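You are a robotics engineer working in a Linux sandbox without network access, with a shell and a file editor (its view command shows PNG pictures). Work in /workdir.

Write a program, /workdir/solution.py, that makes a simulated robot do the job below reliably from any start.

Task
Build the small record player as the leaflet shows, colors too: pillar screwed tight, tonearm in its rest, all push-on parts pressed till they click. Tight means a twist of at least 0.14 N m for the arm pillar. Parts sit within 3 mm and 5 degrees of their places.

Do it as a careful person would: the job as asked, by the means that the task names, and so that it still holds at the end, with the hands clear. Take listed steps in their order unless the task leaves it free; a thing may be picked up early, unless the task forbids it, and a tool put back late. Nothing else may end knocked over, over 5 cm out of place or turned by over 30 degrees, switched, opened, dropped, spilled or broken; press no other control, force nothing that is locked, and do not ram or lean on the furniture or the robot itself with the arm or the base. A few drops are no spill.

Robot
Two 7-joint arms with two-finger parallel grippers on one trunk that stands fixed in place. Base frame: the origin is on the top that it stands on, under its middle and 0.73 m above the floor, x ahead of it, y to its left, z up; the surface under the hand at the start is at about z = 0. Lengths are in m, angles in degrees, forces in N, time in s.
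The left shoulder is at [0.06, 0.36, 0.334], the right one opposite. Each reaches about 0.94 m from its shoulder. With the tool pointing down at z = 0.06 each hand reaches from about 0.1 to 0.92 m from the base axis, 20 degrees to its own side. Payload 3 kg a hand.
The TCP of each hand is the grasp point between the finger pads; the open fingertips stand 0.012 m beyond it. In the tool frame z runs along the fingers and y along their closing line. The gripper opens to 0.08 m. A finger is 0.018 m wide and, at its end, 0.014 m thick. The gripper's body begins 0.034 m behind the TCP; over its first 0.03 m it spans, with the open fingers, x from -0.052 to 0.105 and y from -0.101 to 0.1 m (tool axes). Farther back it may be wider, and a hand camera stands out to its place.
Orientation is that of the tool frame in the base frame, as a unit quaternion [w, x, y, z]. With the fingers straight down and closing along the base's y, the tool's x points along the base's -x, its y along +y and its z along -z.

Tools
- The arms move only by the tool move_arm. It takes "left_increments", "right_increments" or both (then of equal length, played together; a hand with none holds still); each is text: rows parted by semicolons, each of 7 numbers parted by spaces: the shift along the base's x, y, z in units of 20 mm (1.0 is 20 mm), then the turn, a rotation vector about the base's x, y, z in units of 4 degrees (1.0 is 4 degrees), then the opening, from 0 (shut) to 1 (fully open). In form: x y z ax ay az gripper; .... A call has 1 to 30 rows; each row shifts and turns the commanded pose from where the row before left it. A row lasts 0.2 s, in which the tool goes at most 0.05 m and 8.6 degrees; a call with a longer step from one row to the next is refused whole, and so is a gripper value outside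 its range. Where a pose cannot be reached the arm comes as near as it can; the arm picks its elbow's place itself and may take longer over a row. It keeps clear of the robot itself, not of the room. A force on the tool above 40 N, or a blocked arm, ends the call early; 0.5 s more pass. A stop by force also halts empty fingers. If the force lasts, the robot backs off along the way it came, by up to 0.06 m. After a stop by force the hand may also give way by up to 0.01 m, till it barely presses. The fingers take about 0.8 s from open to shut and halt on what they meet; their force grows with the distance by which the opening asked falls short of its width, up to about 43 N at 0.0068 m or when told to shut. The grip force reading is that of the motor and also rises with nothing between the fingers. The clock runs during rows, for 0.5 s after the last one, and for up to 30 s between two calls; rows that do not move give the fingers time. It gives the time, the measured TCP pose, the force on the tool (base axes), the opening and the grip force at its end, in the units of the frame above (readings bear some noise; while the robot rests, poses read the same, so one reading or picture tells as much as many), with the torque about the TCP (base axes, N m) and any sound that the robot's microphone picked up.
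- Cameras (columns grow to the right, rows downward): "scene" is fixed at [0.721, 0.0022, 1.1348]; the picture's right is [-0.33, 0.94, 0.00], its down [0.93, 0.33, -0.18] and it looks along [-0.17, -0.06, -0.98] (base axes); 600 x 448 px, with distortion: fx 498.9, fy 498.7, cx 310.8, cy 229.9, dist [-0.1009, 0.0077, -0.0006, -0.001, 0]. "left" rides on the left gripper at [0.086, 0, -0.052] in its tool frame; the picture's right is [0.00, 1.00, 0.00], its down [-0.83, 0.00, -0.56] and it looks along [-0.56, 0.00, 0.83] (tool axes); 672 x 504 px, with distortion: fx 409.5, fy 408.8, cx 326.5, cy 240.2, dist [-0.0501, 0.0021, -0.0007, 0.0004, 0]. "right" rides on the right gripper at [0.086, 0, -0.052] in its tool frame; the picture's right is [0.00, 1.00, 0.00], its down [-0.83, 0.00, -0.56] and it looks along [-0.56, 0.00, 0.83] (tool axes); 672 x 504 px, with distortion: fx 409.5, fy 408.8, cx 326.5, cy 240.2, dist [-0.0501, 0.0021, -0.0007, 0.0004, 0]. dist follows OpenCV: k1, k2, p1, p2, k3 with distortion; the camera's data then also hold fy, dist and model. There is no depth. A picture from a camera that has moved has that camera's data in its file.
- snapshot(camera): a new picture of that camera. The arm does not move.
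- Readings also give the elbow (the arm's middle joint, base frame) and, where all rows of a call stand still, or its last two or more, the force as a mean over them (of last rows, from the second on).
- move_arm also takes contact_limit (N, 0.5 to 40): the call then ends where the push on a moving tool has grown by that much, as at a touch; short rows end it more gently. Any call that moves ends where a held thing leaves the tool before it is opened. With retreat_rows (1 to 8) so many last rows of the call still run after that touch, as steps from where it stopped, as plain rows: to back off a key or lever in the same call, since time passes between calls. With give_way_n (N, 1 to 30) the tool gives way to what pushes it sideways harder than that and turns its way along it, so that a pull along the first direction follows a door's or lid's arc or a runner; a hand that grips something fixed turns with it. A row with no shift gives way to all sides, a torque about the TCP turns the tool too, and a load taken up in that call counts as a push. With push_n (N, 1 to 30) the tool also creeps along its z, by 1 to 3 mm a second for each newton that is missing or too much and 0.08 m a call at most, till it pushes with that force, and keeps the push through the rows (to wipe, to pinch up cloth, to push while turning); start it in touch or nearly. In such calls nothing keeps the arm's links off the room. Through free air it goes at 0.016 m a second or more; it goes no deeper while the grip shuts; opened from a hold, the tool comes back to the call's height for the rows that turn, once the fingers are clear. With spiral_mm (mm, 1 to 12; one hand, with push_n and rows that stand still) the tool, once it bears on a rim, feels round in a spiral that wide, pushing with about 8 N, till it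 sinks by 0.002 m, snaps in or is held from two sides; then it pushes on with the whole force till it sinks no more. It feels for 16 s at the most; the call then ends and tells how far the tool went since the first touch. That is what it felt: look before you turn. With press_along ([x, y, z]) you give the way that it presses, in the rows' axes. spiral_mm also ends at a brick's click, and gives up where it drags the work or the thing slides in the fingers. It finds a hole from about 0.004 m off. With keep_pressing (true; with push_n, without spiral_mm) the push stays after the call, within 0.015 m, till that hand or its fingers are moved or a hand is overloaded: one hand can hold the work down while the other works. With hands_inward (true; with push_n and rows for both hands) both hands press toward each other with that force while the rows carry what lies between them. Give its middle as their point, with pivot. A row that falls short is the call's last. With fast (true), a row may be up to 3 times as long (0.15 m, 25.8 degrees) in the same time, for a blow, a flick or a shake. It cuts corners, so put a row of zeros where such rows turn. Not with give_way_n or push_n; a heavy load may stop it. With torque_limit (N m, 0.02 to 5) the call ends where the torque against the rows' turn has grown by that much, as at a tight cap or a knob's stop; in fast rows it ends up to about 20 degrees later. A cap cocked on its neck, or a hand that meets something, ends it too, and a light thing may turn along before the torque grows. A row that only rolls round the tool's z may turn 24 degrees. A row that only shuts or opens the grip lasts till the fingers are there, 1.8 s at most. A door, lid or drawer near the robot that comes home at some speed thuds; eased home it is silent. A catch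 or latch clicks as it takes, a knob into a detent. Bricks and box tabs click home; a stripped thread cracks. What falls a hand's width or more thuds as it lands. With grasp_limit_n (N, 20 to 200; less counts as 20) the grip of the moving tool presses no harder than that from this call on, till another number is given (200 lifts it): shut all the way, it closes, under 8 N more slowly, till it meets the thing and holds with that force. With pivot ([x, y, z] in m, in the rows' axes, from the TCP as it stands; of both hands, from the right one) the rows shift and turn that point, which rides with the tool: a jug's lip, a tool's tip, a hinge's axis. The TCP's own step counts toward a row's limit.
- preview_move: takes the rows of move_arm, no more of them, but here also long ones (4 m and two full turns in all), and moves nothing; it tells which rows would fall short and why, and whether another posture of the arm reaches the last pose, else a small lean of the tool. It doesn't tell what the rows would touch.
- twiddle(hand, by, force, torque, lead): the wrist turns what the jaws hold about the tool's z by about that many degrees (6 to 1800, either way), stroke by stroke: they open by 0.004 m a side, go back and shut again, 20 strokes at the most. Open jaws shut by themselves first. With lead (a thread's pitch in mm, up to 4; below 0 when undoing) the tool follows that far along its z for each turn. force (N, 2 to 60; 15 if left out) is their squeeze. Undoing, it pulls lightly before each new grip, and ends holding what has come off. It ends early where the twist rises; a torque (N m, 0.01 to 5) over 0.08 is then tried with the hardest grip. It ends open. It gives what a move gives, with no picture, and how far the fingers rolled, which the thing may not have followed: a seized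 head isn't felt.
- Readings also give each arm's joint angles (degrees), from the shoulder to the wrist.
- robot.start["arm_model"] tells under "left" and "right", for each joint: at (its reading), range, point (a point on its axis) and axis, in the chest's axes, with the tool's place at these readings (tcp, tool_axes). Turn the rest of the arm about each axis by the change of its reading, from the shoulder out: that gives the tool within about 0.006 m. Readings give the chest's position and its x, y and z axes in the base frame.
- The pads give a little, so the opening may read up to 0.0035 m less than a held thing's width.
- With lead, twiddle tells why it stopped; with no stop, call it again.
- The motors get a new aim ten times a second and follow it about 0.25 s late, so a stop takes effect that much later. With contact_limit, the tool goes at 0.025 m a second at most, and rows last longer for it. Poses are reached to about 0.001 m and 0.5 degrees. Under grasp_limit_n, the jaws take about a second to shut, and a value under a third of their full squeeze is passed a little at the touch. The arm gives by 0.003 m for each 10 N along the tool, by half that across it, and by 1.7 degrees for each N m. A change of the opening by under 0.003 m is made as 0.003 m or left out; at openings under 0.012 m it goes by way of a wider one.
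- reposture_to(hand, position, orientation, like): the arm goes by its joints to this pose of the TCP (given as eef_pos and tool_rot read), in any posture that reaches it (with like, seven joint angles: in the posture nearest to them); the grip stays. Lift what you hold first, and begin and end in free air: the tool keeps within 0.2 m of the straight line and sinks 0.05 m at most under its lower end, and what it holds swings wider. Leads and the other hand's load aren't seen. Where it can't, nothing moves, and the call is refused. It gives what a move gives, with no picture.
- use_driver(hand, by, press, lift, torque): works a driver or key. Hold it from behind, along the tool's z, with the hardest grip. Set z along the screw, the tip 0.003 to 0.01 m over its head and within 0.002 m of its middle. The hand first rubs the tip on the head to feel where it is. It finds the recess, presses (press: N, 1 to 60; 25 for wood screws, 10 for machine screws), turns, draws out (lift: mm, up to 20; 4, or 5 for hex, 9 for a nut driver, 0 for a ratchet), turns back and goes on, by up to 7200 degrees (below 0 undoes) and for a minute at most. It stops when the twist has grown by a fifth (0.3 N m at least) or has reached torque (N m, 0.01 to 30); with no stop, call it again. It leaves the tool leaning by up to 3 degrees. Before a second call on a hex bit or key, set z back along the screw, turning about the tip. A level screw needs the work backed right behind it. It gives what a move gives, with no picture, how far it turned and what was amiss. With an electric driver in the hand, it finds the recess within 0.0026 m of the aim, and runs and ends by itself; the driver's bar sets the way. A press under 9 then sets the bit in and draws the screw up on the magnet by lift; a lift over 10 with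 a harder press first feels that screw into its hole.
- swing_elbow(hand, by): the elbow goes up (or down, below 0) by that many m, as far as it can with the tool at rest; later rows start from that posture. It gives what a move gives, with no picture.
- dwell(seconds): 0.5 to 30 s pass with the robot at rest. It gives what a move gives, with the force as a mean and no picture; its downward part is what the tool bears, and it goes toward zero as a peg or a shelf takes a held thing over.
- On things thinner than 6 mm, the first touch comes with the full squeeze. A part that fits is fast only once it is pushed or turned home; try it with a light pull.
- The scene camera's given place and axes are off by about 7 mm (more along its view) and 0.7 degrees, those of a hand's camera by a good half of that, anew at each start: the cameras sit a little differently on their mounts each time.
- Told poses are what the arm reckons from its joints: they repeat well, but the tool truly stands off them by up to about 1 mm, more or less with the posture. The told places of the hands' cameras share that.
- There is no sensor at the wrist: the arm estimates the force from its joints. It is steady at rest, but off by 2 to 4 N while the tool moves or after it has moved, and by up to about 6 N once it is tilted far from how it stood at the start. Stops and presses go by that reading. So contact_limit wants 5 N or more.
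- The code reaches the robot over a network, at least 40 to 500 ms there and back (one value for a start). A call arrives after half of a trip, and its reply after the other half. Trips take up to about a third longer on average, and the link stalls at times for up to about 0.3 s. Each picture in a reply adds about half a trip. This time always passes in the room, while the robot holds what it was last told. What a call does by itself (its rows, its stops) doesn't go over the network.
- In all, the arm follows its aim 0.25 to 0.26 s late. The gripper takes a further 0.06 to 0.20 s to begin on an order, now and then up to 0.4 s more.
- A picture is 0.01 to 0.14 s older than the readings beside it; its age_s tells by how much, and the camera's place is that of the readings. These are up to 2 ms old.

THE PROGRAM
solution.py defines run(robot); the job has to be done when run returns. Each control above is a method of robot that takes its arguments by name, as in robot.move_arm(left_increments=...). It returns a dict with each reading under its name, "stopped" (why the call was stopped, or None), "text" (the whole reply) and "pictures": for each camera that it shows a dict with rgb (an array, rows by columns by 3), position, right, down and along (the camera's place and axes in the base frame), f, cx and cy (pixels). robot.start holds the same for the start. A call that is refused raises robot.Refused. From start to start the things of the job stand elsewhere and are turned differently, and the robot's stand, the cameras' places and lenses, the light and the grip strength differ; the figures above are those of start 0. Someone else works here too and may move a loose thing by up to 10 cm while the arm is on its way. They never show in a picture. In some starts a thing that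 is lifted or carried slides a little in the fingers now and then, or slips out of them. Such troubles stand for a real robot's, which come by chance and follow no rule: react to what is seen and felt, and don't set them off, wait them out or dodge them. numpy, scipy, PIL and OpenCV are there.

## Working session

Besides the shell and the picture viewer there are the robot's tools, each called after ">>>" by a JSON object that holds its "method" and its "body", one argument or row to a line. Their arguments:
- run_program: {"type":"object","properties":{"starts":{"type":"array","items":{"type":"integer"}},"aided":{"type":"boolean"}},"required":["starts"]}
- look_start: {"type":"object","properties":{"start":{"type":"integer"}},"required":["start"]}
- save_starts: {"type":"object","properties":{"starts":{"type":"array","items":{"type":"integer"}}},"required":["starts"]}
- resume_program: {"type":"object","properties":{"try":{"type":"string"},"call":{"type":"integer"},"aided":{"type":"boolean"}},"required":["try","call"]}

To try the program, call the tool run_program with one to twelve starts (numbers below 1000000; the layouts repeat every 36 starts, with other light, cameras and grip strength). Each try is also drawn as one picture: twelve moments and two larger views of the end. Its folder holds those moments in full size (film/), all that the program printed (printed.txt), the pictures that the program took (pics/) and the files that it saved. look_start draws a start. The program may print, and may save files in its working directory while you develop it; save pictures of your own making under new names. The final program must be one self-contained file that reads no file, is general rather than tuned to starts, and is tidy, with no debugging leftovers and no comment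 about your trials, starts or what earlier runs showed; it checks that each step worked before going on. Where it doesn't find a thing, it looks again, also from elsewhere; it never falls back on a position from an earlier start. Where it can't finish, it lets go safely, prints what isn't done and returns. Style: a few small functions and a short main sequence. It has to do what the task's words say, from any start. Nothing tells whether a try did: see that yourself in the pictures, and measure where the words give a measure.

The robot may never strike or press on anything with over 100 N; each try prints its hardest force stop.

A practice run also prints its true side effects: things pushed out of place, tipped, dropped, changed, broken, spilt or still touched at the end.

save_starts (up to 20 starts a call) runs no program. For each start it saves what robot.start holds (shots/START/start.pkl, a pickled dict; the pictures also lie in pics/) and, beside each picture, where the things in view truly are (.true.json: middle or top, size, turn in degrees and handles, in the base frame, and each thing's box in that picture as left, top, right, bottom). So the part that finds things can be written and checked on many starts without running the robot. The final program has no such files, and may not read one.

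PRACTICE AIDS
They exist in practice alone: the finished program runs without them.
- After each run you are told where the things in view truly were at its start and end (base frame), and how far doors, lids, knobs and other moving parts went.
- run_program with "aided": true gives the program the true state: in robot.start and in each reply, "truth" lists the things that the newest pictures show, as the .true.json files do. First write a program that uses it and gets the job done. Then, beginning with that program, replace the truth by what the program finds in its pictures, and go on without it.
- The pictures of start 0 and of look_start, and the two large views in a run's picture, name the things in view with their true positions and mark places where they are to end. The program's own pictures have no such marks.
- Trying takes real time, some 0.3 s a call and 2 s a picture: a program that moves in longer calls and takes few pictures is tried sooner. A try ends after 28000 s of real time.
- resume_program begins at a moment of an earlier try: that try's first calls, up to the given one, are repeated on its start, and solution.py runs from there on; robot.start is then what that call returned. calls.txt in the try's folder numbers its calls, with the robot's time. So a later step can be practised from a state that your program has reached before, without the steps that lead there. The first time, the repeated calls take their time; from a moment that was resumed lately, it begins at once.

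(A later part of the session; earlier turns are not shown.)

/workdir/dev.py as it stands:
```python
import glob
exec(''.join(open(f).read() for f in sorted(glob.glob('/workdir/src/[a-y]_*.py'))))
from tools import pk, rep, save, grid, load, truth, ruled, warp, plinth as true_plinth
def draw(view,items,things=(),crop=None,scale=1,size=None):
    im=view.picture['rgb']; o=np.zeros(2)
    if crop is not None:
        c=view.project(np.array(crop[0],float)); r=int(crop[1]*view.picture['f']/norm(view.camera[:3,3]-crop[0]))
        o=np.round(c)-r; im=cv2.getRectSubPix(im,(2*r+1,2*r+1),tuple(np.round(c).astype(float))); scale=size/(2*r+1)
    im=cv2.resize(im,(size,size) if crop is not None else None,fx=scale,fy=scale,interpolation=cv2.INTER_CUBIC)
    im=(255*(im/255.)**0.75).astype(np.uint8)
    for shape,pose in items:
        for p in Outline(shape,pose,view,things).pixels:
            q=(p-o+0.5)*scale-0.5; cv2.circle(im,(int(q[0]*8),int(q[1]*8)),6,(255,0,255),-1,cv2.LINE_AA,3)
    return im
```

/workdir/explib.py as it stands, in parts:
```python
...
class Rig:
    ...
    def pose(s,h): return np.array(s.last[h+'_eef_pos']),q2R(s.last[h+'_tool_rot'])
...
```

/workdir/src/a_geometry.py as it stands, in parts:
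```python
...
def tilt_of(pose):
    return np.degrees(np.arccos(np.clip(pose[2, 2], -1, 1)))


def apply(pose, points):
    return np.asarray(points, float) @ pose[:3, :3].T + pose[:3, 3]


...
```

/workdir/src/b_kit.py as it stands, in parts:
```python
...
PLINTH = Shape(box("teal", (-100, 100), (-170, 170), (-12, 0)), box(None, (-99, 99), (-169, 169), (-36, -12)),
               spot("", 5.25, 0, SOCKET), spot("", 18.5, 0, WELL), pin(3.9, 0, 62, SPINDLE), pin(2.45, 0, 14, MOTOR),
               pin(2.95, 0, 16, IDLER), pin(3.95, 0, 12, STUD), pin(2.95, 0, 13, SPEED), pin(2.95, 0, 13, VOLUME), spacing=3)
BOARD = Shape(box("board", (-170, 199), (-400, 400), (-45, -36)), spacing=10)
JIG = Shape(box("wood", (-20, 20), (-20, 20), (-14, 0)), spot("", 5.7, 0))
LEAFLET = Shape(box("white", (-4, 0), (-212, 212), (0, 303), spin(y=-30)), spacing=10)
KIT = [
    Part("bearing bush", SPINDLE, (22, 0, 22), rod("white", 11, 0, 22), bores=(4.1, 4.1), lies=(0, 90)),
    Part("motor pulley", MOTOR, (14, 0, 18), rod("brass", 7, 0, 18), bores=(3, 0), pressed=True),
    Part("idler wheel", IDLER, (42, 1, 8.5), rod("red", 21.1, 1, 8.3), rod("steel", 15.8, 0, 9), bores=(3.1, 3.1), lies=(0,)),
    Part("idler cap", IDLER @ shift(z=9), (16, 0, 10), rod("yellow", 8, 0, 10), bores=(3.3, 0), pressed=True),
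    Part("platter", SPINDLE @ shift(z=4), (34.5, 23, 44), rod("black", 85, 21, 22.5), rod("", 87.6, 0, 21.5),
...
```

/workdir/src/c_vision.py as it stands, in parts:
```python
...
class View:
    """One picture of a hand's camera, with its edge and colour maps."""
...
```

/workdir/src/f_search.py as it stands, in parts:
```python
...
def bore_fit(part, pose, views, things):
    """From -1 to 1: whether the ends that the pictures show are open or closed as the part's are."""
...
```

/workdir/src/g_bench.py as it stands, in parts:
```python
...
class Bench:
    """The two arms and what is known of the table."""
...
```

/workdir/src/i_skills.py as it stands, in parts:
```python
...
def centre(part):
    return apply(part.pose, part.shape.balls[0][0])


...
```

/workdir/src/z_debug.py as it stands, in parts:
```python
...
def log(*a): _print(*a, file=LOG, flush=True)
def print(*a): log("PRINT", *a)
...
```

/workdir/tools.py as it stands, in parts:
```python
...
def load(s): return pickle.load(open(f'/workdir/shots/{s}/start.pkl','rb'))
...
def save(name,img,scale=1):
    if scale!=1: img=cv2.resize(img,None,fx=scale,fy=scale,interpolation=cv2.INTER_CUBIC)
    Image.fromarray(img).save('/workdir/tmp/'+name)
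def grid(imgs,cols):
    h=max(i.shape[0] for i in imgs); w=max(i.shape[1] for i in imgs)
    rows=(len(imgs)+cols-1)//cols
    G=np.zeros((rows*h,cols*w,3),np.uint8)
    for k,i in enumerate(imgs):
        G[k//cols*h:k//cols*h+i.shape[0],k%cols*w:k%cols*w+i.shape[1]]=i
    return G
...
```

```bash
cd /workdir; cut -c1-330 runs/013_start0/log.txt | head -150
```

```text
tour [11, 14, 17, 20] (0s)
tour [23, 26, 29, 32] (0s)
tour [37, 40, 43, 46] (0s)
tour [49, 52, 55, 58] (0s)
survey #58 plinth [466.1 -49.5  44.9] t0 y0 missing [] weak ['arm rest 0.87'] (75s)
==== bearing bush #58 wall 202
tour [63, 66, 69, 72] (0s)
locate fit 1.37 [ 609.4 -424.2    8.5] t0 y2 TRUE d[-0.4 -0.8  0.5] t0 y50.0 (2s)
plan_for right FINAL lean 0>0 room 8,0 worth 3.2 grasp [-1.7  3.  15.4] goal [ 466.2 -121.5   44.9] t0 y0 (8s)
   #73 r repo  p[ 607.7 -421.4   63.8] w80.1 F[ 2.5 -0.6  2.5] Tz-0.01 
   #74 r move  p[ 607.7 -421.1   63.9] w37.4 F[ 2.8 -0.5  2.4] Tz-0.04 
   #76 r move {'contact_limit': 9} p[ 607.4 -420.7   23.6] w37.4 F[1.3 0.1 3.1] Tz-0.08 
   #77 r move  p[ 607.4 -420.7   23.6] w20.9 F[1.4 0.1 3.2] Tz-0.08 
   #78 r move  p[ 607.4 -420.7   23.6] w20.9 F[1.4 0.  3.3] Tz-0.08 
seen_in_hand v79 change [-2.7  0.1  1.9][-0.1  0.7  0.7] fit 1.16 TRUE d[ 0.2 -1.2  0.3] t0 y50.0 (0s)
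   #80 r move  p[ 607.  -420.7   38.4] w20.9 F[ 1.1 -0.7 -1.3] Tz-0.24 
seen_in_hand v84 change [ 0.1  0.1 -0. ][-0.  -0.3 -0.1] fit 1.11 TRUE d[ 1.4 -2.5  1.6] t0 y48.0 (0s)
refit 1 [-1.1 -0.1 -0.4][ 0. -0.  0.]
insert to [ 463.1 -118.1   59.6]
   #86 r move {'contact_limit': 7} p[ 463.3 -118.    72.4] w20.9 F[-0.5  0.6  3.6] Tz-0.06 stopped in row 24 (right hand): the force on the tool changed by as much as was asked; the commanded pose now lies on the row's line, as far along as the tool got
   #87 r move {'push_n': 10, 'spiral_mm': 4, 'press_along': [0, 0, -1]} p[ 463.7 -119.1   72.6] w20.9 F[1.8 0.9 1. ] Tz-0.18 the right tool went since the first touch: [0.0001, -0.001, 0.0] / stopped in row 10 (right hand): it sank and bears again, or is held from two sides; the commanded pose is now the measured one
inserted: off [ 0.6 -1.  13. ] clicks 0
   #88 r move  p[ 463.7 -119.1   72.6] w28.8 F[1.9 0.6 1.2] Tz-0.18 
tour [93, 96, 99, 102] (0s)
refit 4 [ 1.1 -0.2 -0.4][-0. -0. -0.]
seat_error fit 0.90 [ 0.1 -0.2  0.1][ 0.7 -0.  -0.1] TRUE d[-0.2 -1.2  0.9] t0 y48.0 (1s)
==== motor pulley #102 wall 362
   #103 r repo  p[ 645.7 -397.1   66.7] w79.9 F[-0.7  1.3  0.5] Tz-0.03 
   #104 r move  p[ 644.8 -396.3   67.7] w79.9 F[-0.3  0.8  0.4] Tz-0.16 
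   #106 r repo  p[ 645.5 -396.5   67.3] w79.9 F[1.  0.7 0.6] Tz-0.31 
   #107 r move  p[ 645.5 -396.4   67.2] w79.9 F[0.9 0.7 0.6] Tz-0.31 
   #109 r repo  p[ 645.8 -397.    66.8] w79.9 F[1.5 0.  1.3] Tz-0.11 
   #110 r move  p[ 645.4 -395.6   68. ] w79.9 F[ 1.7 -1.6  1.4] Tz-0.17 
   #112 r repo  p[ 645.5 -396.6   67.5] w79.9 F[-0.3  0.2 -0.2] Tz-0.17 
   #113 r move  p[ 645.5 -396.6   67.5] w79.9 F[-0.5  0.8 -0.4] Tz-0.13 
tour [105, 108, 111, 114] (0s)
locate fit 1.01 [ 651.4 -404.3   15.4] t90 y136 TRUE d[-0.2 -1.   0.6] t90 y-144.0 (1s)
plan_for right step lean 24>66 room 12,12 worth 5.8 grasp [-8.7  0.  14.2] goal [ 511.2 -200.8   44.2] t0 y90 (2s)
   #115 r repo  p[ 642.7 -392.8   64.4] w79.9 F[ 2.3 -0.6 -1. ] Tz-0.15 
   #116 r move  p[ 643.5 -392.6   64. ] w28.8 F[ 2.  -0.2 -1. ] Tz-0.09 
   #118 r move {'contact_limit': 9} p[ 642.8 -392.9   24. ] w28.8 F[0.3 0.  1.6] Tz0.12 
   #119 r move  p[ 642.8 -392.9   24. ] w13.0 F[ 0.5 -0.2  1.5] Tz0.07 
   #120 r move  p[ 642.8 -392.9   24. ] w13.0 F[ 0.7 -0.1  1.5] Tz0.06 
seen_in_hand v121 change [-4.9  0.1  2.6][ 0.  -2.4 -0.6] fit 0.68 TRUE d[-0.6 -1.1  0.5] t90 y-144.0 (0s)
   #122 r move  p[ 642.8 -392.6   38.8] w13.0 F[ 0.2 -0.5 -0.3] Tz-0.16 
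   #125 r move  p[ 511.1 -209.7   70.5] w12.5 F[2.4 2.7 1.8] Tz-0.09 
seen_in_hand v126 change [-0.5 -0.5  2.6][-0.   4.5  4. ] fit 1.08 TRUE d[-0.7  0.1  3.6] t179 y-105.0 (0s)
   #127 r move {'contact_limit': 7} p[ 510.6 -209.8   61.6] w12.5 F[1.4 3.  1.8] Tz-0.37 stopped in row 8 (right hand): the force on the tool changed by as much as was asked; the commanded pose now lies on the row's line, as far along as the tool got
   #128 r move  p[ 510.6 -209.8   61.5] w21.6 F[1.7 3.5 1. ] Tz-0.37 
tour [133, 136, 139, 142] (0s)
locate fit 0.96 [ 511.2 -200.    62.3] t180 y93 TRUE d[-0.2 -0.   0.6] t180 y-105.0 (1s)
plan_for NONE (10s)
PRINT Not done: motor pulley
==== idler wheel #142 wall 463
   #143 r repo  p[ 608.1 -339.2   62.6] w80.1 F[0.8 0.8 0.7] Tz-0.20 
   #144 r move  p[ 608.6 -338.7   62.5] w80.1 F[0.3 0.2 0.2] Tz-0.20 
   #146 r repo  p[ 608.6 -339.4   62.3] w80.1 F[0.1 1.2 0.9] Tz-0.13 
   #147 r move  p[ 608.2 -338.4   63.1] w80.1 F[1.4 0.1 0.3] Tz-0.13 
   #149 r repo  p[ 608.4 -338.4   62.6] w80.1 F[-1.1 -1.2  0.2] Tz-0.15 
   #150 r move  p[ 608.6 -339.5   62.5] w80.1 F[-1.2 -1.1  0.3] Tz-0.22 
   #152 r repo  p[ 608.1 -338.8   62.3] w80.1 F[1.2 1.3 1.1] Tz-0.18 
   #153 r move  p[ 608.5 -338.6   63.6] w80.1 F[0.3 1.2 0.2] Tz-0.13 
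tour [145, 148, 151, 154] (0s)
locate fit 1.35 [ 608.4 -339.3    8.2] t0 y8 TRUE d[-0.4 -0.7  1.3] t0 y90.0 (1s)
plan_for right FINAL lean 0>0 room 22,12 worth 2.2 grasp [ 0.   0.  14.9] goal [ 404.6 -122.    44.1] t0 y15 (1s)
   #155 r repo  p[ 608.2 -338.7   63.2] w80.1 F[ 1.   0.1 -0.8] Tz-0.11 
   #156 r move  p[ 608.7 -339.7   63.2] w57.0 F[-0.6  0.  -1.2] Tz-0.09 
   #158 r move {'contact_limit': 9} p[ 608.1 -339.7   22.6] w57.0 F[1.  0.3 2.5] Tz0.13 
   #159 r move  p[ 608.1 -339.7   22.6] w40.7 F[1.1 0.3 2.6] Tz0.14 
   #160 r move  p[ 608.1 -339.7   22.6] w40.7 F[1.2 0.3 2.6] Tz0.13 
seen_in_hand v161 change [-1.3  0.1  0.1][ 0.  -0.8 -0.5] fit 1.42 TRUE d[-0.5 -0.3  1.3] t0 y90.0 (0s)
   #162 r move  p[ 608.3 -339.6   37.4] w40.7 F[ 1.6  0.6 -0.1] Tz-0.32 
seen_in_hand v166 change [ 0.1  0.1 -0.1][0.1 0.  0.3] fit 1.47 TRUE d[ 0.1 -1.   1.2] t0 y97.0 (0s)
refit 1 [-1.1 -0.  -0.1][-0. -0.  0.]
insert to [ 403.7 -122.1   58.4]
   #168 r move {'contact_limit': 7} p[ 404.1 -122.6   60.2] w40.7 F[2.9 2.5 3.9] Tz0.02 
inserted: off [ 0.4 -0.5  1.8] clicks 0
   #169 r move  p[ 402.8 -122.8   58.8] w48.6 F[1.6 1.7 2.6] Tz-0.06 
tour [174, 177, 181, 184] (0s)
refit 4 [0.9 0.1 0. ][-0. -0.  0.]
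seat_error fit 1.34 [-0.1 -0.1 -0.2][ 0.   0.2 -0.2] TRUE d[-0.5 -0.   1.4] t0 y97.0 (1s)
==== idler cap #184 wall 552
tour [188, 192, 195, 199] (0s)
locate fit 1.25 [ 402.8 -459.3    1. ] t0 y5 TRUE d[-0.8 -1.7 -0. ] t10 y35.0 (2s)
plan_for NONE (1s)
PRINT Not done: idler cap
==== platter #199 wall 575
tour [202, 205, 208, 211] (0s)
locate fit 1.42 [ 389.  -346.8    8.5] t0 y-4 TRUE d[-0.  -0.2  0.4] t0 y90.0 (2s)
plan_for right FINAL lean 0>0 room 22,12 worth 7.5 grasp [ 0.   0.  39.9] goal [ 466.1 -121.8   48.1] t0 y0 (6s)
   #215 r move {'contact_limit': 9} p[ 388.7 -347.9   48.4] w49.7 F[ 0.  -1.6  2.8] Tz0.04 
   #216 r move  p[ 388.5 -347.9   48.3] w37.6 F[-1.7 -1.3  3.9] Tz-0.12 
   #217 r move  p[ 388.6 -348.    48.3] w37.6 F[-0.6 -1.8  2.5] Tz-0.13 
PRINT Trying again: the fingers did not get the platter
   #218 r move  p[ 388.6 -348.1   48.2] w44.7 F[ 0.1 -1.4  2. ] Tz-0.21 
tour [223, 226, 229, 232] (0s)
locate fit 1.41 [ 389.5 -347.4    8.6] t0 y-1 TRUE d[-0.4 -0.6  0.2] t0 y90.0 (2s)
plan_for right FINAL lean 0>0 room 22,12 worth 7.5 grasp [ 0.   0.  39.9] goal [ 466.1 -121.8   48.1] t0 y0 (7s)
   #236 r move {'contact_limit': 9} p[ 388.7 -347.1   48.2] w49.7 F[ 0.  -0.2 -0.1] Tz0.13 
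   #237 r move  p[ 388.9 -348.1   47.9] w37.8 F[-0.7  0.3  1.4] Tz-0.07 
   #238 r move  p[ 388.9 -348.2   47.9] w37.8 F[-1.1  0.1  1.6] Tz-0.10 
PRINT Trying again: the fingers did not get the platter
   #239 r move  p[ 389.6 -347.7   48.2] w44.9 F[0.  0.4 0.6] Tz-0.01 
tour [244, 247, 250, 253] (0s)
locate fit 1.42 [ 389.4 -347.7    8.4] t0 y-7 TRUE d[-0.4 -0.3  0.4] t0 y90.0 (2s)
plan_for right FINAL lean 0>0 room 22,12 worth 7.5 grasp [ 0.   0.  39.9] goal [ 466.1 -121.8   48.1] t0 y0 (7s)
   #257 r move {'contact_limit': 9} p[ 389.2 -347.8   48.1] w49.7 F[ 0.  -0.8  2. ] Tz-0.14 
   #258 r move  p[ 388.9 -348.    48.1] w37.4 F[ 0.  -0.9  1.8] Tz-0.13 
   #259 r move  p[ 388.9 -348.    48.1] w37.4 F[-0.2 -0.7  1.6] Tz-0.24 
PRINT Trying again: the fingers did not get the platter
   #260 r move  p[ 389.6 -347.    48.3] w44.4 F[ 0.  -0.9  1.3] Tz-0.12 
tour [265, 268, 271, 274] (0s)
locate fit 1.41 [ 389.1 -347.8    8.6] t0 y-1 TRUE d[-0.1 -0.2  0.2] t0 y90.0 (2s)
plan_for right FINAL lean 0>0 room 22,12 worth 7.5 grasp [ 0.   0.  39.9] goal [ 466.1 -121.8   48.1] t0 y0 (7s)
   #278 r move {'contact_limit': 9} p[ 389.6 -347.7   49. ] w49.9 F[-0.5  0.7  2. ] Tz-0.04 
   #279 r move  p[ 389.1 -347.8   49. ] w37.8 F[0.1 0.8 1.9] Tz-0.03 
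   #280 r move  p[ 389.2 -347.8   48.9] w37.8 F[-1.8  1.   2.9] Tz-0.16 
PRINT Trying again: the fingers did not get the platter
   #281 r move  p[ 389.3 -347.8   48.9] w44.9 F[0.  1.  1.8] Tz-0.05 
tour [286, 289, 292, 295] (0s)
locate fit 1.42 [ 389.2 -347.7    8.5] t0 y-8 TRUE d[-1.1 -0.2  0.4] t0 y90.0 (2s)
plan_for right FINAL lean 0>0 room 22,12 worth 7.5 grasp [ 0.   0.  39.9] goal [ 466.1 -121.8   48.1] t0 y-15 (7s)
   #299 r move {'contact_limit': 9} p[ 388.5 -347.6   48.7] w49.7 F[-1.9 -0.2  1.4] Tz-0.17 
   #300 r move  p[ 388.3 -347.4   48.7] w37.4 F[-1.9  0.3  1. ] Tz-0.22 
   #301 r move  p[ 388.4 -347.4   48.7] w37.4 F[-2.2  1.1  1.1] Tz-0.16 
PRINT Trying again: the fingers did not get the platter
   #302 r move  p[ 388.3 -347.3   48.6] w44.4 F[-1.4  0.   0.4] Tz-0.20 
tour [307, 310, 313, 316] (0s)
locate fit 1.42 [ 388.8 -347.8    8.5] t0 y2 TRUE d[-0.8 -0.2  0.4] t0 y90.0 (2s)
plan_for right FINAL lean 0>0 room 22,12 worth 7.5 grasp [ 0.   0.  39.9] goal [ 466.1 -121.8   48.1] t0 y0 (7s)
   #320 r move {'contact_limit': 9} p[ 388.7 -347.9   48.5] w49.9 F[-1.1 -0.8  1.1] Tz-0.06 
   #321 r move  p[ 388.7 -347.5   48.4] w37.8 F[-1.1 -1.2  1.2] Tz0.01 
   #322 r move  p[ 388.7 -347.6   48.4] w37.8 F[-1.1 -0.8  0.8] Tz-0.04 
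PRINT Trying again: the fingers did not get the platter
   #323 r move  p[ 388.7 -347.6   48.3] w44.9 F[-0.7 -1.   0.7] Tz0.01 
PRINT Not done: platter
==== record weight #324 wall 920
   #326 r repo  p[ 651.3 -254.1   71.5] w79.9 F[-1.3 -2.1  1.3] Tz-0.04 
   #327 r move  p[ 652.4 -254.2   71.2] w79.9 F[-1.8 -1.5  0.6] Tz-0.04 
   #329 r repo  p[ 651.9 -254.6   71.7] w79.9 F[-0.3 -0.9  1.4] Tz-0.19 
   #330 r move  p[ 651.6 -253.8   70.6] w79.9 F[-0.4 -1.   1.6] Tz-0.16 
   #332 r repo  p[ 651.9 -254.2   71. ] w79.9 F[-1.   0.1  1.6] Tz-0.08 
   #333 r move  p[ 651.9 -254.2   71. ] w79.9 F[-1.   0.1  1.6] Tz-0.09 
   #335 r repo  p[ 651.6 -254.3   71.1] w79.9 F[2.5 0.6 0.5] Tz0.00 
   #336 r move  p[ 651.8 -254.3   71. ] w79.9 F[2.5 0.6 0.6] Tz0.00 
tour [328, 331, 334, 337] (0s)
locate fit 1.33 [ 652.2 -254.5    7.6] t0 y-6 TRUE d[-0.2 -0.5  1.4] t0 y-91.0 (2s)
plan_for right FINAL lean 0>0 room 22,14 worth 6.8 grasp [ 0.   0.  15.4] goal [ 466.1 -121.7   92.1] t0 y0 (8s)
   #338 r repo  p[ 652.  -254.3   63. ] w79.9 F[0.2 0.2 0.6] Tz-0.10 
   #339 r move  p[ 652.  -254.5   62.9] w60.7 F[ 0.4 -0.1 -0.9] Tz-0.19 
```

```bash
cd /workdir; cat > lg <<'EOF'
#!/bin/bash
# lg RUN_start [section regex]: condensed log
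f=$(ls -d /workdir/runs/$1* | head -1)/log.txt
awk -v pat="$2" '/^====/{on=($0~pat)} (pat==""||on)' $f | grep -v -E "^tour|^   #[0-9]+ [lr] (repo|move)  p\[[^]]*\] w[0-9.]+ F\[[^]]*\] Tz[-0-9.]+ $" | sed -E 's/; the commanded pose.*//; s/ \((left|right) hand\)//; s/the force on the tool changed by as much as was asked/CONTACT/; s/the (left|right) tool went since the first touch/went/; s/, .press_along.: \[0, 0, -1\]//; s/contact_limit/cl/; s/ +/ /g; s/\[ /[/g; s/ \]/]/g; s/ \([0-9]s\)//; s/stopped in row/row/' | cut -c1-${W:-260}
EOF
chmod +x lg; ./lg 013_start0 "weight|rest|pillar|tonearm" | tail -62
```

```text
locate fit 1.06 [460.8 381.4 7.5] t90 y-116 TRUE d[0.7 1. 0.7] t90 y66.0
plan_for left step lean 0>0 room 0,22 worth 0.4 grasp [-8.7 3.6 23.] goal [517. -49.8 51.9] t90 y-90
 #422 l move {'cl': 9} p[484.7 376.1 24.8] w53.0 F[-1.2 -2. 0.6] Tz0.04 row 9: CONTACT
PRINT Trying again: the hand met something on its way to the arm rest
locate fit 1.05 [461.4 383.5 7.5] t90 y-113 TRUE d[0. 0.9 0.3] t90 y65.0
plan_for left step lean 12>12 room 0,22 worth 4.1 grasp [-6.7 -1.9 14.1] goal [517. -49.8 51.8] t90 y-90
 #441 l move {'cl': 9} p[474. 377.9 14.5] w23.3 F[-0.3 -0.8 1.2] Tz0.10 
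seen_in_hand v444 change [-0.4 -0.1 -0.6][-0.1 -0.1 0.1] fit 0.91 TRUE d[0.2 0.6 0.4] t90 y66.0
seen_in_hand v449 change [-0.2 -0.3 0.8][-0. 0.6 0.6] fit 0.83 TRUE d[0.4 1.3 -0.3] t90 y90.0
 #450 l move {'cl': 7} p[530.9 -50.7 59.6] w14.7 F[-1.9 -0.9 3.5] Tz0.16 
locate fit 0.89 [517.2 -52.6 52.4] t90 y88 TRUE d[-0.2 -0.4 0.5] t90 y88.0
plan_for right step lean 66>24 room 12,22 worth 8.3 grasp [-7.1 1.2 38.7] goal [346.7 270.4 10.9] t0 y40
 #471 r move {'cl': 9} p[556.2 -53.7 60.] w30.8 F[-2. 0.1 3.2] Tz0.17 
PRINT Trying again: the fingers did not get the arm rest
locate fit 0.80 [517.4 -54.1 52.6] t90 y89 TRUE d[-0.4 -0.7 0.2] t90 y89.0
plan_for right step lean 66>24 room 12,22 worth 8.7 grasp [-4.1 3.2 38.7] goal [346.7 270.4 10.9] t0 y60
 #493 r move {'cl': 9} p[556.2 -54.1 58.3] w31.7 F[-1.8 0.1 5.9] Tz0.04 
PRINT Trying again: the fingers did not get the arm rest
PRINT Not done: arm rest
==== arm pillar #497 wall 1315
locate fit 1.19 [589.8 24.8 22.6] t90 y151 TRUE d[-0.4 0.5 0.4] t90 y57.0
plan_for left step lean 23>78 room 12,12 worth 4.6 grasp [-10.3 3.7 22.6] goal [540.9 85.2 44.] t0 y-150
 #517 l move {'cl': 9} p[612.4 16.8 33.7] w40.9 F[1.3 -1.5 2.1] Tz-0.07 
seen_in_hand v520 change [0.6 -0.3 -1.][0. -0.4 0.6] fit 1.20 TRUE d[-0.6 0.8 -0.6] t90 y58.0
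 REFUSED reposture_to {'hand': 'left', 'position': [np.float64(0.5513278020242335), np.float64(0.08705256318635546), np.float64(0.1266503461251523)], 'like': [np.float64(13.75193590641721), np.float64(68.57692485253813), np.float64(5.36125709705349), np.float6
Traceback (most recent call last):
 File "solution.py", line 1229, in run
 try: _run(Spy(robot))
 ~~~~^^^^^^^^^^^^
 File "solution.py", line 1145, in run
 if not build(bench, part):
 ~~~~~^^^^^^^^^^^^^
 File "solution.py", line 1225, in build
 log("==== %s #%d wall %.0f" % (part.name, STATE["call"], time.time() - T0)); return _build(b, part)
 ~~~~~~^^^^^^^^^
 File "solution.py", line 1127, in build
 carry(bench, part, plan)
 ~~~~~^^^^^^^^^^^^^^^^^^^
 File "solution.py", line 1077, in carry
 hover(bench, arm, goal @ inv(held))
 ~~~~~^^^^^^^^^^^^^^^^^^^^^^^^^^^^^^
 File "solution.py", line 1033, in hover
 arm.travel(tool, terrain, max(0, (terrain.levels[cells(load)][:, 2] - load[:, 2]).max()) + 12)
 ~~~~~~~~~~^^^^^^^^^^^^^^^^^^^^^^^^^^^^^^^^^^^^^^^^^^^^^^^^^^^^^^^^^^^^^^^^^^^^^^^^^^^^^^^^^^^^
 File "solution.py", line 531, in travel
 stopped = stopped or self.read(self.robot.reposture_to(
 ~~~~~~~~~~~~~~~~~~~~~~~^
 File "solution.py", line 1172, in call
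 try: r = getattr(self.robot, name)(**kw)
 ~~~~~~~~~~~~~~~~~~~~~~~~~^^^^^^
Refused: it found no way there; nothing moved

END wall 1372 cpu 225 calls 523
```

```bash
cd /workdir; ./lg 013_start43 "bush|pulley|idler|rest|pillar" | head -90
```

```text
==== bearing bush #58 wall 201
locate fit 1.34 [367.2 -56.5 9.2] t0 y-134 TRUE d[-1.2 0.5 -0.2] t0 y37.0
plan_for right FINAL lean 0>0 room 12,0 worth 2.8 grasp [3. -1.8 16.9] goal [516.4 -73.7 45.] t0 y-135
 #76 r move {'cl': 9} p[364. -57. 25.2] w37.6 F[-2.3 1.1 0.1] Tz-0.01 
seen_in_hand v79 change [-3.2 -0.1 1.5][0.1 -0.6 0.1] fit 1.21 TRUE d[-1.7 0.6 -0.4] t0 y37.0
seen_in_hand v84 change [-0.6 -0.1 0.4][-0. 1.5 -0.] fit 1.14 TRUE d[1.7 1.1 1.1] t0 y36.0
refit 1 [0.4 1.9 -0.][0. -0. -0.1]
insert to [513.5 -72.7 61.]
 #86 r move {'cl': 7} p[513.7 -72.4 121.2] w22.0 F[-1.9 -0.5 -1.8] Tz-0.16 row 7: CONTACT
 #87 r move {'push_n': 10, 'spiral_mm': 4} p[513.6 -73.3 73.5] w22.0 F[-0.7 0.9 -1.6] Tz-0.13 went: [0.0, -0.0008, 0.0] / row 10: it sank and bears again, or is held from two sides
inserted: off [0.1 -0.6 12.5] clicks 0
refit 4 [0.3 -1. 0.3][0. -0. 0.]
seat_error fit 1.00 [-0.1 -0.2 0.1][0.7 0.1 -2.2] TRUE d[-1. 0.8 -0.2] t0 y36.0
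==== motor pulley #102 wall 370
locate fit 1.01 [563.6 -352.8 16.1] t90 y96 TRUE d[42.6 32.9 -0.1] t90 y-14.0
plan_for right step lean 0>0 room 22,14 worth 7.2 grasp [-7. 0. 11.5] goal [445. -135.7 52.1] t90 y-90
PRINT Trying again: the motor pulley has moved
PRINT Trying again: the motor pulley is not where it was
locate fit 1.23 [608.5 -337.7 16.3] t90 y-164 TRUE d[-0.5 0.9 -0.3] t90 y-14.0
plan_for right step lean 48>42 room 2,12 worth 5.6 grasp [-8. 0. 15.2] goal [517. -151.8 45.2] t0 y120
 #151 r move {'cl': 9} p[612.2 -323. 24.9] w22.4 F[-0.5 1.2 -0.7] Tz0.14 
seen_in_hand v154 change [0. -0.1 -0.][0. -2.9 0.] fit 1.22 TRUE d[-1.1 1. -0.5] t90 y-14.0
seen_in_hand v159 change [-0.6 -0. 0.5][0. 0. 0.8] fit 1.15 TRUE d[-1.4 1.4 -0.4] t0 y76.0
 #160 r move {'cl': 7} p[521.4 -159.2 60.9] w12.9 F[-1.2 0.4 2.3] Tz-0.34 
locate fit 1.12 [517.6 -151.9 45.] t0 y-162 TRUE d[-0.6 0.9 -0.] t0 y76.0
plan_for right FINAL lean 0>0 room 22,6 worth 7.5 grasp [0. 0. 13.9] goal [463. -101.3 45.2] t0 y-135
 #179 r move {'cl': 9} p[517.3 -152. 58.2] w28.5 F[-0.8 0.4 0.5] Tz-0.15 
seen_in_hand v182 change [-2.5 -0.1 1.1][0. 0.7 -1.4] fit 0.97 TRUE d[-1.1 1.1 -0.2] t0 y76.0
seen_in_hand v186 change [0.4 -0.1 -0.3][0. 0.2 -1.5] fit 1.04 TRUE d[-2. -2.1 0.6] t0 y103.0
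refit 1 [0.9 0.3 0.2][-0. 0. 0.1]
insert to [463.9 -101.4 58.5]
 #188 r move {'cl': 7} p[464.1 -100.9 71.7] w13.3 F[-0.4 0.3 0.8] Tz-0.06 row 7: CONTACT
 #189 r move {'push_n': 10, 'spiral_mm': 4} p[462.2 -101.4 59.4] w13.3 F[-2.3 0.1 1.2] Tz-0.11 went: [-0.0017, -0.0003, -0.0122] / row 10: it sank and bears again, or is held from two sides
 #190 r move {'cl': 16} p[462.3 -100.9 58.2] w13.3 F[-1.1 1.4 -2.2] Tz-0.27 heard: snap / row 12: CONTACT
inserted: off [-1.6 0.5 -0.3] clicks 1
refit 4 [-1.2 -0.1 -0.1][0. -0. -0.]
seat_error fit 1.13 [-0. 0.1 0.4][-0.2 1. -1.6] TRUE d[-0.8 1.2 -0.2] t0 y103.0
==== idler wheel #206 wall 634
locate fit 1.38 [658.8 -290.8 9.5] t0 y1 TRUE d[-0.8 0.8 -0.] t0 y90.0
plan_for right FINAL lean 0>0 room 22,8 worth 2.2 grasp [0. 0. 14.9] goal [455.3 -72.7 45.3] t0 y0
 #223 r move {'cl': 9} p[658.9 -290.7 24.2] w56.6 F[-1.5 0.2 0.6] Tz-0.02 
seen_in_hand v226 change [-1.2 -0.1 0.1][0.1 -0.4 -0.4] fit 1.39 TRUE d[-1.4 1.8 -0.4] t0 y90.0
seen_in_hand v231 change [-0. -0.1 0.1][0.1 -0.1 0.3] fit 1.41 TRUE d[-1.2 0.6 -0.4] t0 y89.0
refit 1 [0.6 0.9 -0.][0. -0. -0.]
insert to [455.7 -71.6 60.2]
 #233 r move {'cl': 7} p[455.6 -71.9 74.8] w40.7 F[-1.3 -0.5 0.1] Tz-0.05 row 7: CONTACT
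 #234 r move {'push_n': 10, 'spiral_mm': 4} p[455.3 -73.1 60.7] w40.7 F[-1.7 0.8 0.1] Tz-0.04 went: [-0.0004, -0.001, -0.0141] / row 10: it sank and bears again, or is held from two sides
inserted: off [-0.4 -1.5 0.5] clicks 0
refit 4 [-0.6 -0.8 0.][0. -0. 0.]
seat_error fit 1.31 [0. -0. -0.][0.4 0. 0.3] TRUE d[-1.3 0.7 0.3] t0 y89.0
==== idler cap #250 wall 740
locate fit 1.39 [653.1 -124.8 9.2] t0 y-2 TRUE d[-1.1 0.8 -0.2] t0 y-165.0
plan_for right FINAL lean 0>0 room 6,8 worth 2.0 grasp [0. 0. 16.9] goal [455.3 -72.7 54.2] t0 y-15
 #267 r move {'cl': 9} p[653.7 -124.1 25.9] w28.9 F[-1.1 -0.2 0.6] Tz-0.16 
seen_in_hand v270 change [-3.9 -0.1 1.5][0. -0.1 0.7] fit 0.99 TRUE d[-1.1 1.2 -0.2] t0 y-166.0
seen_in_hand v275 change [-1.2 -0.1 0.7][-0. -2.7 -0.3] fit 1.05 TRUE d[1.3 -1.5 1.9] t0 y-178.0
refit 1 [0.7 0.9 -0.1][0. -0. -0.]
insert to [456.1 -71.9 70.8]
 #277 r move {'cl': 7} p[455.5 -72.9 71.6] w14.4 F[-1.6 0. -7.2] Tz-0.10 heard: snap / row 7: CONTACT
inserted: off [-0.6 -1. 0.8] clicks 1
refit 4 [-0.7 -0.7 0.][-0. -0. -0.]
seat_error fit 1.27 [0.1 0.2 0.2][0.6 -0.1 -1.8] TRUE d[-1.3 0.4 -0.1] t0 y-179.0
==== arm rest #461 wall 1250
locate fit 0.93 [399.6 374.1 16.2] t90 y146 TRUE d[1. 0.5 0.8] t90 y147.0
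plan_for left step lean 30>30 room 0,2 worth 7.2 grasp [-8.5 1.3 33.] goal [568. 44.3 53.3] t90 y90
 #480 l move {'cl': 9} p[417.4 401.6 24.8] w23.2 F[0.8 -0.9 -1.9] Tz0.11 
seen_in_hand v483 change [1.5 -0.2 -1.5][-0.1 -5.7 0.5] fit 1.02 TRUE d[1.4 1.8 0.8] t95 y145.0
seen_in_hand v488 change [0.2 -0.1 -0.][-0.1 0.2 0.2] fit 1.04 TRUE d[1. 0.7 1.5] t95 y89.0
 #489 l move {'cl': 7} p[600.8 44.2 62.3] w14.8 F[-0.1 -0.5 2.4] Tz0.23 
locate fit 1.07 [568.6 43. 52.] t90 y90 TRUE d[0.4 0.3 1.] t90 y90.0
plan_for left step lean 36>54 room 22,22 worth 5.0 grasp [-10.3 1.7 40.8] goal [397.1 318.3 11.2] t0 y170
 #508 l move {'cl': 9} p[609.5 42.5 62.4] w31.5 F[-2.6 -0.5 -1.4] Tz0.04 
seen_in_hand v511 change [-0.4 -0.6 -0.9][-0.1 0.1 1.5] fit 1.03 TRUE d[0.9 1.2 1.2] t90 y89.0
seen_in_hand v516 change [-0.5 0.2 0.1][-0.1 -0.2 -0.4] fit 1.33 TRUE d[0. -0. 0.] t1 y-102.0
refit 1 [-1.5 1.8 -0.3][0. -0. 0.]
 #517 l move {'cl': 7} p[405.3 317. 52.] w17.1 F[-3.9 -0.5 -1.] Tz-0.12 
PRINT Trying again: the arm rest is not where it was
survey #592 plinth [516.2 -0.3 45.] t0 y-0 missing ['arm rest'] weak [] (57s)
survey #650 plinth [516.3 -0.3 44.7] t0 y-0 missing ['arm rest'] weak [] (48s)
survey #708 plinth [516.2 -0.3 44.9] t0 y-0 missing ['arm rest'] weak [] (63s)
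PRINT Not done: arm rest
==== arm pillar #708 wall 1867
locate fit 1.28 [693.7 141. 22.7] t90 y71 TRUE d[-0. 0.2 0.3] t90 y162.0
plan_for left step lean 12>78 room 2,6 worth 8.2 grasp [-0.9 0. 24.1] goal [591.2 134.7 45.] t0 y-90
 #724 l move {'cl': 9} p[686.1 118.2 23.6] w35.0 F[-1.4 -0.8 -0.2] Tz0.14 
seen_in_hand v727 change [2.6 -0.1 -1.6][-0. 0.4 0.3] fit 1.16 TRUE d[0.3 0.9 -0.9] t90 y162.0
seen_in_hand v732 change [-1.5 0. 0.6][0. -1. -0.] fit 1.20 TRUE d[0.7 -1.4 -3.3] t0 y111.0
 #733 l move {'cl': 7} p[591.7 135.3 69.7] w25.1 F[-2.5 -0.3 2.6] Tz0.34 
locate fit 1.15 [591.3 133.1 45.6] t0 y4 TRUE d[0.7 0.9 -0.2] t0 y110.0
plan_for left FINAL lean 0>0 room 22,22 worth 7.5 grasp [0. 0. 25.9] goal [461.2 55.8 44.9] t0 y-0
```

```bash
cd /workdir; W=420 ./lg 013_start43 "pillar|tonearm|counter|pivot|speaker|knob|grille" | tail -n +9 | grep -v -E "^seen|^refit|^locate" | head -90
```

```text
plan_for left FINAL lean 0>0 room 22,22 worth 7.5 grasp [0. 0. 25.9] goal [461.2 55.8 44.9] t0 y-0
 #752 l move {'cl': 9} p[591.3 133.3 71.7] w40.7 F[-2.4 0.5 -1.1] Tz0.07 
insert to [460.9 57. 70.9]
 #762 l move {'cl': 7} p[460.7 56.4 79.4] w25.1 F[-1.4 -1.6 0.3] Tz0.00 row 7: CONTACT
 #763 l move {'push_n': 10, 'spiral_mm': 4} p[458.2 55.9 79.2] w25.1 F[-0.9 -5.4 4.4] Tz-0.12 went: [-0.003, -0.0004, -0.0001]
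 #764 l twid {'by': 1800, 'force': 15, 'torque': 0.2, 'lead': 1.25} p[457.8 56.7 74.4] w39.5 F[-0.9 -1. -0.1] Tz-0.03 fingers rolled: 1059.0 / strokes: 8 / stopped: the twist at the wrist rose to the torque asked for
inserted: off [-3.1 -0.3 3.5] clicks 0
seat_error fit 1.15 [0.1 -0.1 1.2][-0.5 -0.3 0.3] TRUE d[0.4 -0.2 0.9] t0 y109.0
==== tonearm #779 wall 2338
plan_for left FINAL lean 0>0 room 12,8 worth 4.2 grasp [0. 0. 18.4] goal [457.6 56.2 74.5] t0 y1
 #795 l move {'cl': 9} p[404. 221.7 31.8] w35.0 F[-0.3 -0.5 0.2] Tz0.01 row 10: CONTACT
PRINT Trying again: the hand met something on its way to the tonearm
plan_for left FINAL lean 0>0 room 12,8 worth 4.2 grasp [0. 0. 18.4] goal [457.6 56.2 74.5] t0 y1
 #814 l move {'cl': 9} p[403.4 221.6 32.3] w35.0 F[-0.4 -0.1 1.7] Tz-0.07 row 9: CONTACT
PRINT Trying again: the hand met something on its way to the tonearm
plan_for left FINAL lean 0>0 room 12,8 worth 4.2 grasp [0. 0. 18.4] goal [457.6 56.2 74.5] t0 y1
 #833 l move {'cl': 9} p[402.7 221.6 32.6] w35.3 F[-1.9 -0.9 0.2] Tz0.08 row 9: the force on the tool passed its limit at 40 N (the readings are from after the stop)
PRINT Trying again: the hand met something on its way to the tonearm
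plan_for left FINAL lean 0>0 room 12,8 worth 4.2 grasp [0. 0. 18.4] goal [457.6 56.2 74.5] t0 y1
 #852 l move {'cl': 9} p[402.1 222.1 32.9] w35.0 F[-0.2 -0.5 -1.3] Tz-0.12 row 9: the force on the tool passed its limit at 40 N (the readings are from after the stop)
PRINT Trying again: the hand met something on its way to the tonearm
plan_for left FINAL lean 0>0 room 12,8 worth 4.2 grasp [0. 0. 18.4] goal [457.6 56.2 74.5] t0 y1
 #871 l move {'cl': 9} p[405.3 221.2 32.1] w35.0 F[-1.5 0.1 0.1] Tz-0.07 row 9: CONTACT
PRINT Trying again: the hand met something on its way to the tonearm
plan_for left FINAL lean 0>0 room 12,8 worth 4.2 grasp [0. 0. 18.4] goal [457.6 56.2 74.5] t0 y1
 #890 l move {'cl': 9} p[404. 221.9 31.9] w35.3 F[0.1 -0.3 -0.3] Tz0.10 row 9: CONTACT
PRINT Trying again: the hand met something on its way to the tonearm
PRINT Not done: tonearm
==== counterweight #892 wall 2534
plan_for left FINAL lean 0>0 room 22,14 worth 5.0 grasp [0. 0. 13.9] goal [425.6 55.8 79.4] t0 y-14
 #909 l move {'cl': 9} p[693.8 307.2 22.4] w33.4 F[0.1 -0.7 -0.2] Tz0.10 
insert to [425.5 55.7 93.2]
 #919 l move {'cl': 7} p[425.7 55.8 93.3] w17.9 F[-1.9 -1.2 -0.3] Tz0.22 
 #920 l move {'cl': 16} p[426.2 55.7 78.4] w17.9 F[-2.1 -1.1 0.5] Tz0.05 
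 #922 l move {'cl': 26} p[426.6 55.5 63.4] w17.9 F[-2.3 -1. 0.8] Tz0.09 
 #924 l move {'cl': 35} p[426.9 55.5 58.2] w17.9 F[-8.3 3.2 25.8] Tz0.16 
inserted: off [1.4 -0.2 -35.] clicks 0
seat_error fit 0.04 [-0.6 0.2 6.6][-0.6 -0.6 0.] TRUE d[1.5 -0.5 -34.] t0 y-25.0
PRINT Not done: counterweight
==== pivot cap #940 wall 2664
plan_for left FINAL lean 0>0 room 22,8 worth 4.2 grasp [0. 0. 15.4] goal [457.5 55.8 90.5] t0 y1
 #957 l move {'cl': 9} p[665.6 185.9 22.9] w30.8 F[-0.8 -2.2 -0.3] Tz0.05 
insert to [456.5 55.7 105.1]
 #967 l move {'cl': 7} p[457.3 56.3 107.8] w14.8 F[0.3 1.3 2.4] Tz0.10 row 8: CONTACT
 #968 l move {'cl': 16} p[457.5 56.4 106.6] w14.8 F[1.4 1.2 -0.6] Tz-0.01 heard: snap / row 13: CONTACT
inserted: off [1. 0.6 1.5] clicks 1
seat_error fit 1.42 [-0.1 -0.2 1.3][-0.4 0. -0.4] TRUE d[0.4 0.1 1.2] t0 y135.0
==== speaker #984 wall 2787
plan_for left FINAL lean 0>0 room 22,12 worth 4.5 grasp [0. 0. 27.9] goal [471.9 125.1 30.3] t0 y16
 #1001 l move {'cl': 9} p[547.9 479.6 29.4] w65.0 F[-1. -1.4 0.1] Tz0.14 
insert to [472. 125.5 58.8]
 #1011 l move {'cl': 7} p[471.9 125.6 60.5] w49.0 F[-1. -0.6 0.6] Tz0.02 row 9: CONTACT
inserted: off [-0.1 0.1 1.7] clicks 0
seat_error fit 1.51 [0.2 -0.1 -0.5][0.1 -0.1 0.8] TRUE d[0.3 -0.1 0.9] t0 y-170.0
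==== orange knob #1028 wall 2881
plan_for left FINAL lean 0>0 room 22,8 worth 7.8 grasp [0. 0. 15.4] goal [566.6 144. 44.4] t0 y1
 #1044 l move {'cl': 9} p[602.4 260.9 23.7] w38.8 F[-1. -1.3 1.1] Tz0.00 
insert to [567. 144.7 59.8]
 #1054 l move {'cl': 7} p[566.9 144.2 70.5] w22.8 F[-1.1 -0.6 -0.6] Tz-0.08 row 8: CONTACT
 #1055 l move {'push_n': 10, 'spiral_mm': 4} p[566.2 143.7 60.8] w22.8 F[-1.4 -1.4 0.6] Tz0.03 went: [-0.0006, -0.0004, 0.0001] / row 10: it sank and bears again, or is held from two sides
 #1056 l move {'cl': 16} p[566.7 143.7 60.9] w22.8 F[-1.7 -1.4 -0.2] Tz0.04 row 13: CONTACT
 #1058 l move {'cl': 26} p[566.4 144.4 59.7] w22.8 F[-3.3 -0.2 0.7] Tz0.15 heard: snap / row 21: CONTACT
inserted: off [-0.6 -0.3 -0.1] clicks 1
seat_error fit 1.43 [0.1 -0.1 -0.2][0.1 -0.1 1.2] TRUE d[0.5 -0.3 0.8] t0 y168.0
==== white knob #1074 wall 3073
plan_for left FINAL lean 0>0 room 6,8 worth 8.5 grasp [0. 0. 13.9] goal [567. 98.3 44.2] t0 y-29
 #1090 l move {'cl': 9} p[644.4 83.2 22.5] w36.9 F[-1.4 -1.5 0.3] Tz0.14 
insert to [566.3 98.1 58.5]
 #1100 l move {'cl': 7} p[567. 98.3 59.5] w22.8 F[-0.4 0.2 2.4] Tz0.06 row 9: CONTACT
 #1101 l move {'cl': 16} p[567.3 98.7 58.4] w22.8 F[-0.2 0.7 0.3] Tz0.09 heard: snap / row 13: CONTACT
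inserted: off [0.9 0.7 -0.1] clicks 1
seat_error fit 1.17 [0.2 0.1 -0.][1.3 -0.4 0.6] TRUE d[-0.1 -0. 0.7] t0 y-145.0
==== grille #1117 wall 3196
plan_for left FINAL lean 2>0 room 22,4 worth 6.8 grasp [0. 0. 15.4] goal [471.8 125.1 44.3] t0 y-14
 #1133 l move {'cl': 9} p[696.6 383.5 23.7] w73.0 F[-1. -0.8 -0.1] Tz0.17 
insert to [472.3 125.7 60.2]
 #1143 l move {'cl': 7} p[472.9 125.6 61.4] w56.6 F[-1.4 -0.9 3.7] Tz0.03 
 #1144 l move {'cl': 16} p[472.8 125.4 61.2] w56.6 F[-1.5 0.1 3.9] Tz0.02 row 10: CONTACT
 #1146 l move {'cl': 26} p[472.5 125.3 59.5] w56.6 F[-1.7 -0.3 1.9] Tz0.06 heard: snap / row 21: CONTACT
inserted: off [0.2 -0.5 -0.7] clicks 1
seat_error fit 1.18 [-0.1 0.1 0.7][0.2 -0.1 0.7] TRUE d[0.4 -0.2 0.5] t0 y-171.0
END wall 3368 cpu 442 calls 1166
```

View /workdir/runs/013_start43/film.png

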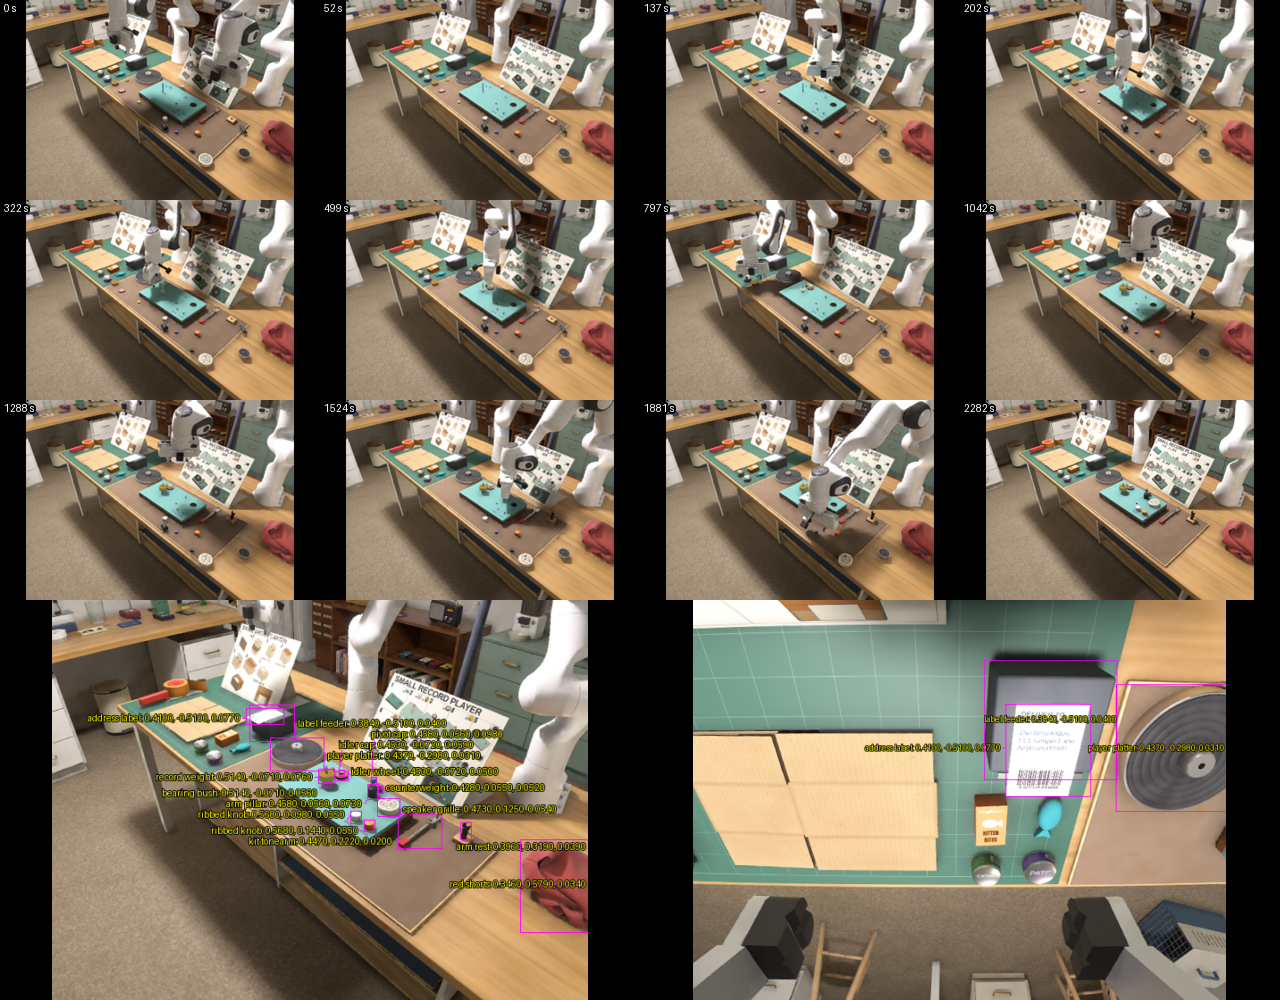

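```bash
cd /workdir; cat > rp.py <<'EOF'
"""replay helpers for runs with the debug layer"""
from dev import *
import pickle,glob,sys,time
np.set_printoptions(suppress=True,precision=2,linewidth=190)
K={p.name:p for p in KIT}; SH=dict(PLINTH=PLINTH,BOARD=BOARD,JIG=JIG,LEAFLET=LEAFLET)
class Rob:
    Refused=RuntimeError
class Run:
    def __init__(s,name):
        s.dir=glob.glob('/workdir/runs/%s*'%name)[0]; s.start=int(s.dir.split('start')[-1])
        r=Rob(); r.start=load(s.start%36); s.b=Bench(r); s.at(0)
    def at(s,call):
        fs=sorted(glob.glob(s.dir+'/s[0-9]*.pkl')); f=([f for f in fs if int(f.split('/')[-1][1:5])<=call] or fs[:1])[-1]
        d=pickle.load(open(f,'rb')); b=s.b; b.poses={SH[k]:v for k,v in d['poses'].items()}; b.clutter=d['clutter'].astype(np.float32)
        for p in KIT: p.pose,p.built=d['parts'][p.name]
        for a in b.arms: a.lens.error,a.lens.cast=d['lens'][a.name]
        s.d=d; return b
    def view(s,n):
        p=pickle.load(open(s.dir+'/v%04d.pkl'%n,'rb')); p['rgb']=cv2.imdecode(p['rgb'],1)
        v=View(p,s.b.arms[p['hand']=='right'].lens,p['opening']); v.truth=p['truth']; v.number=n; return v
    def views(s,*ns): return [s.view(n) for n in ns]
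    def numbers(s): return [int(f[-8:-4]) for f in sorted(glob.glob(s.dir+'/v[0-9]*.pkl'))]
def pz(P): return "None" if P is None else "%s t%.0f y%.0f" % (P[:3, 3], tilt_of(P), np.degrees(np.arctan2(P[1, 0], P[0, 0])))
EOF
cat > t1.py <<'EOF'
from rp import *
r=Run('013_start0'); b=r.at(114); p=K['motor pulley']; V=r.views(105,108,111,114); c=centre(p)
ims=[draw(v,[],crop=(c,17),size=240) for v in V]
print(bore_fit(p,p.pose,V,()))
r=Run('013_start43'); b=r.at(147); n=[k for k in r.numbers() if 133<k<149]; print(n); c=centre(p)
ims+=[draw(v,[],crop=(c,17),size=240) for v in r.views(*n[-4:])]
r=Run('013_start0'); b=r.at(211); p=K['platter']; c=apply(p.pose,(0,0,35))
ims+=[draw(v,[(p.shape,p.pose)],crop=(c,32),size=240) for v in r.views(202,205,208,214)]
save('a.png',grid(ims,4))
EOF
export OMP_NUM_THREADS=1 OPENBLAS_NUM_THREADS=1; rm -f tmp/*.png; python t1.py; grep -A1 -E "^   #(47[23]|49[45]) " runs/013_start0/log.txt | cut -c1-120
```

```text
0.18726676205051854
[137, 140, 143, 146]
   #472 r move  p[556.1 -53.8  60. ] w19.1 F[-1.4  0.4  2.9] Tz0.08 
   #473 r move  p[556.1 -53.8  60. ] w19.1 F[-1.5  0.3  3. ] Tz0.08 
PRINT Trying again: the fingers did not get the arm rest
--
   #494 r move  p[556.3 -53.9  58.6] w19.4 F[-3.  -0.3  7. ] Tz0.05 
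   #495 r move  p[556.3 -53.9  58.6] w19.4 F[-3.1 -0.3  7. ] Tz0.05 
PRINT Trying again: the fingers did not get the arm rest
```

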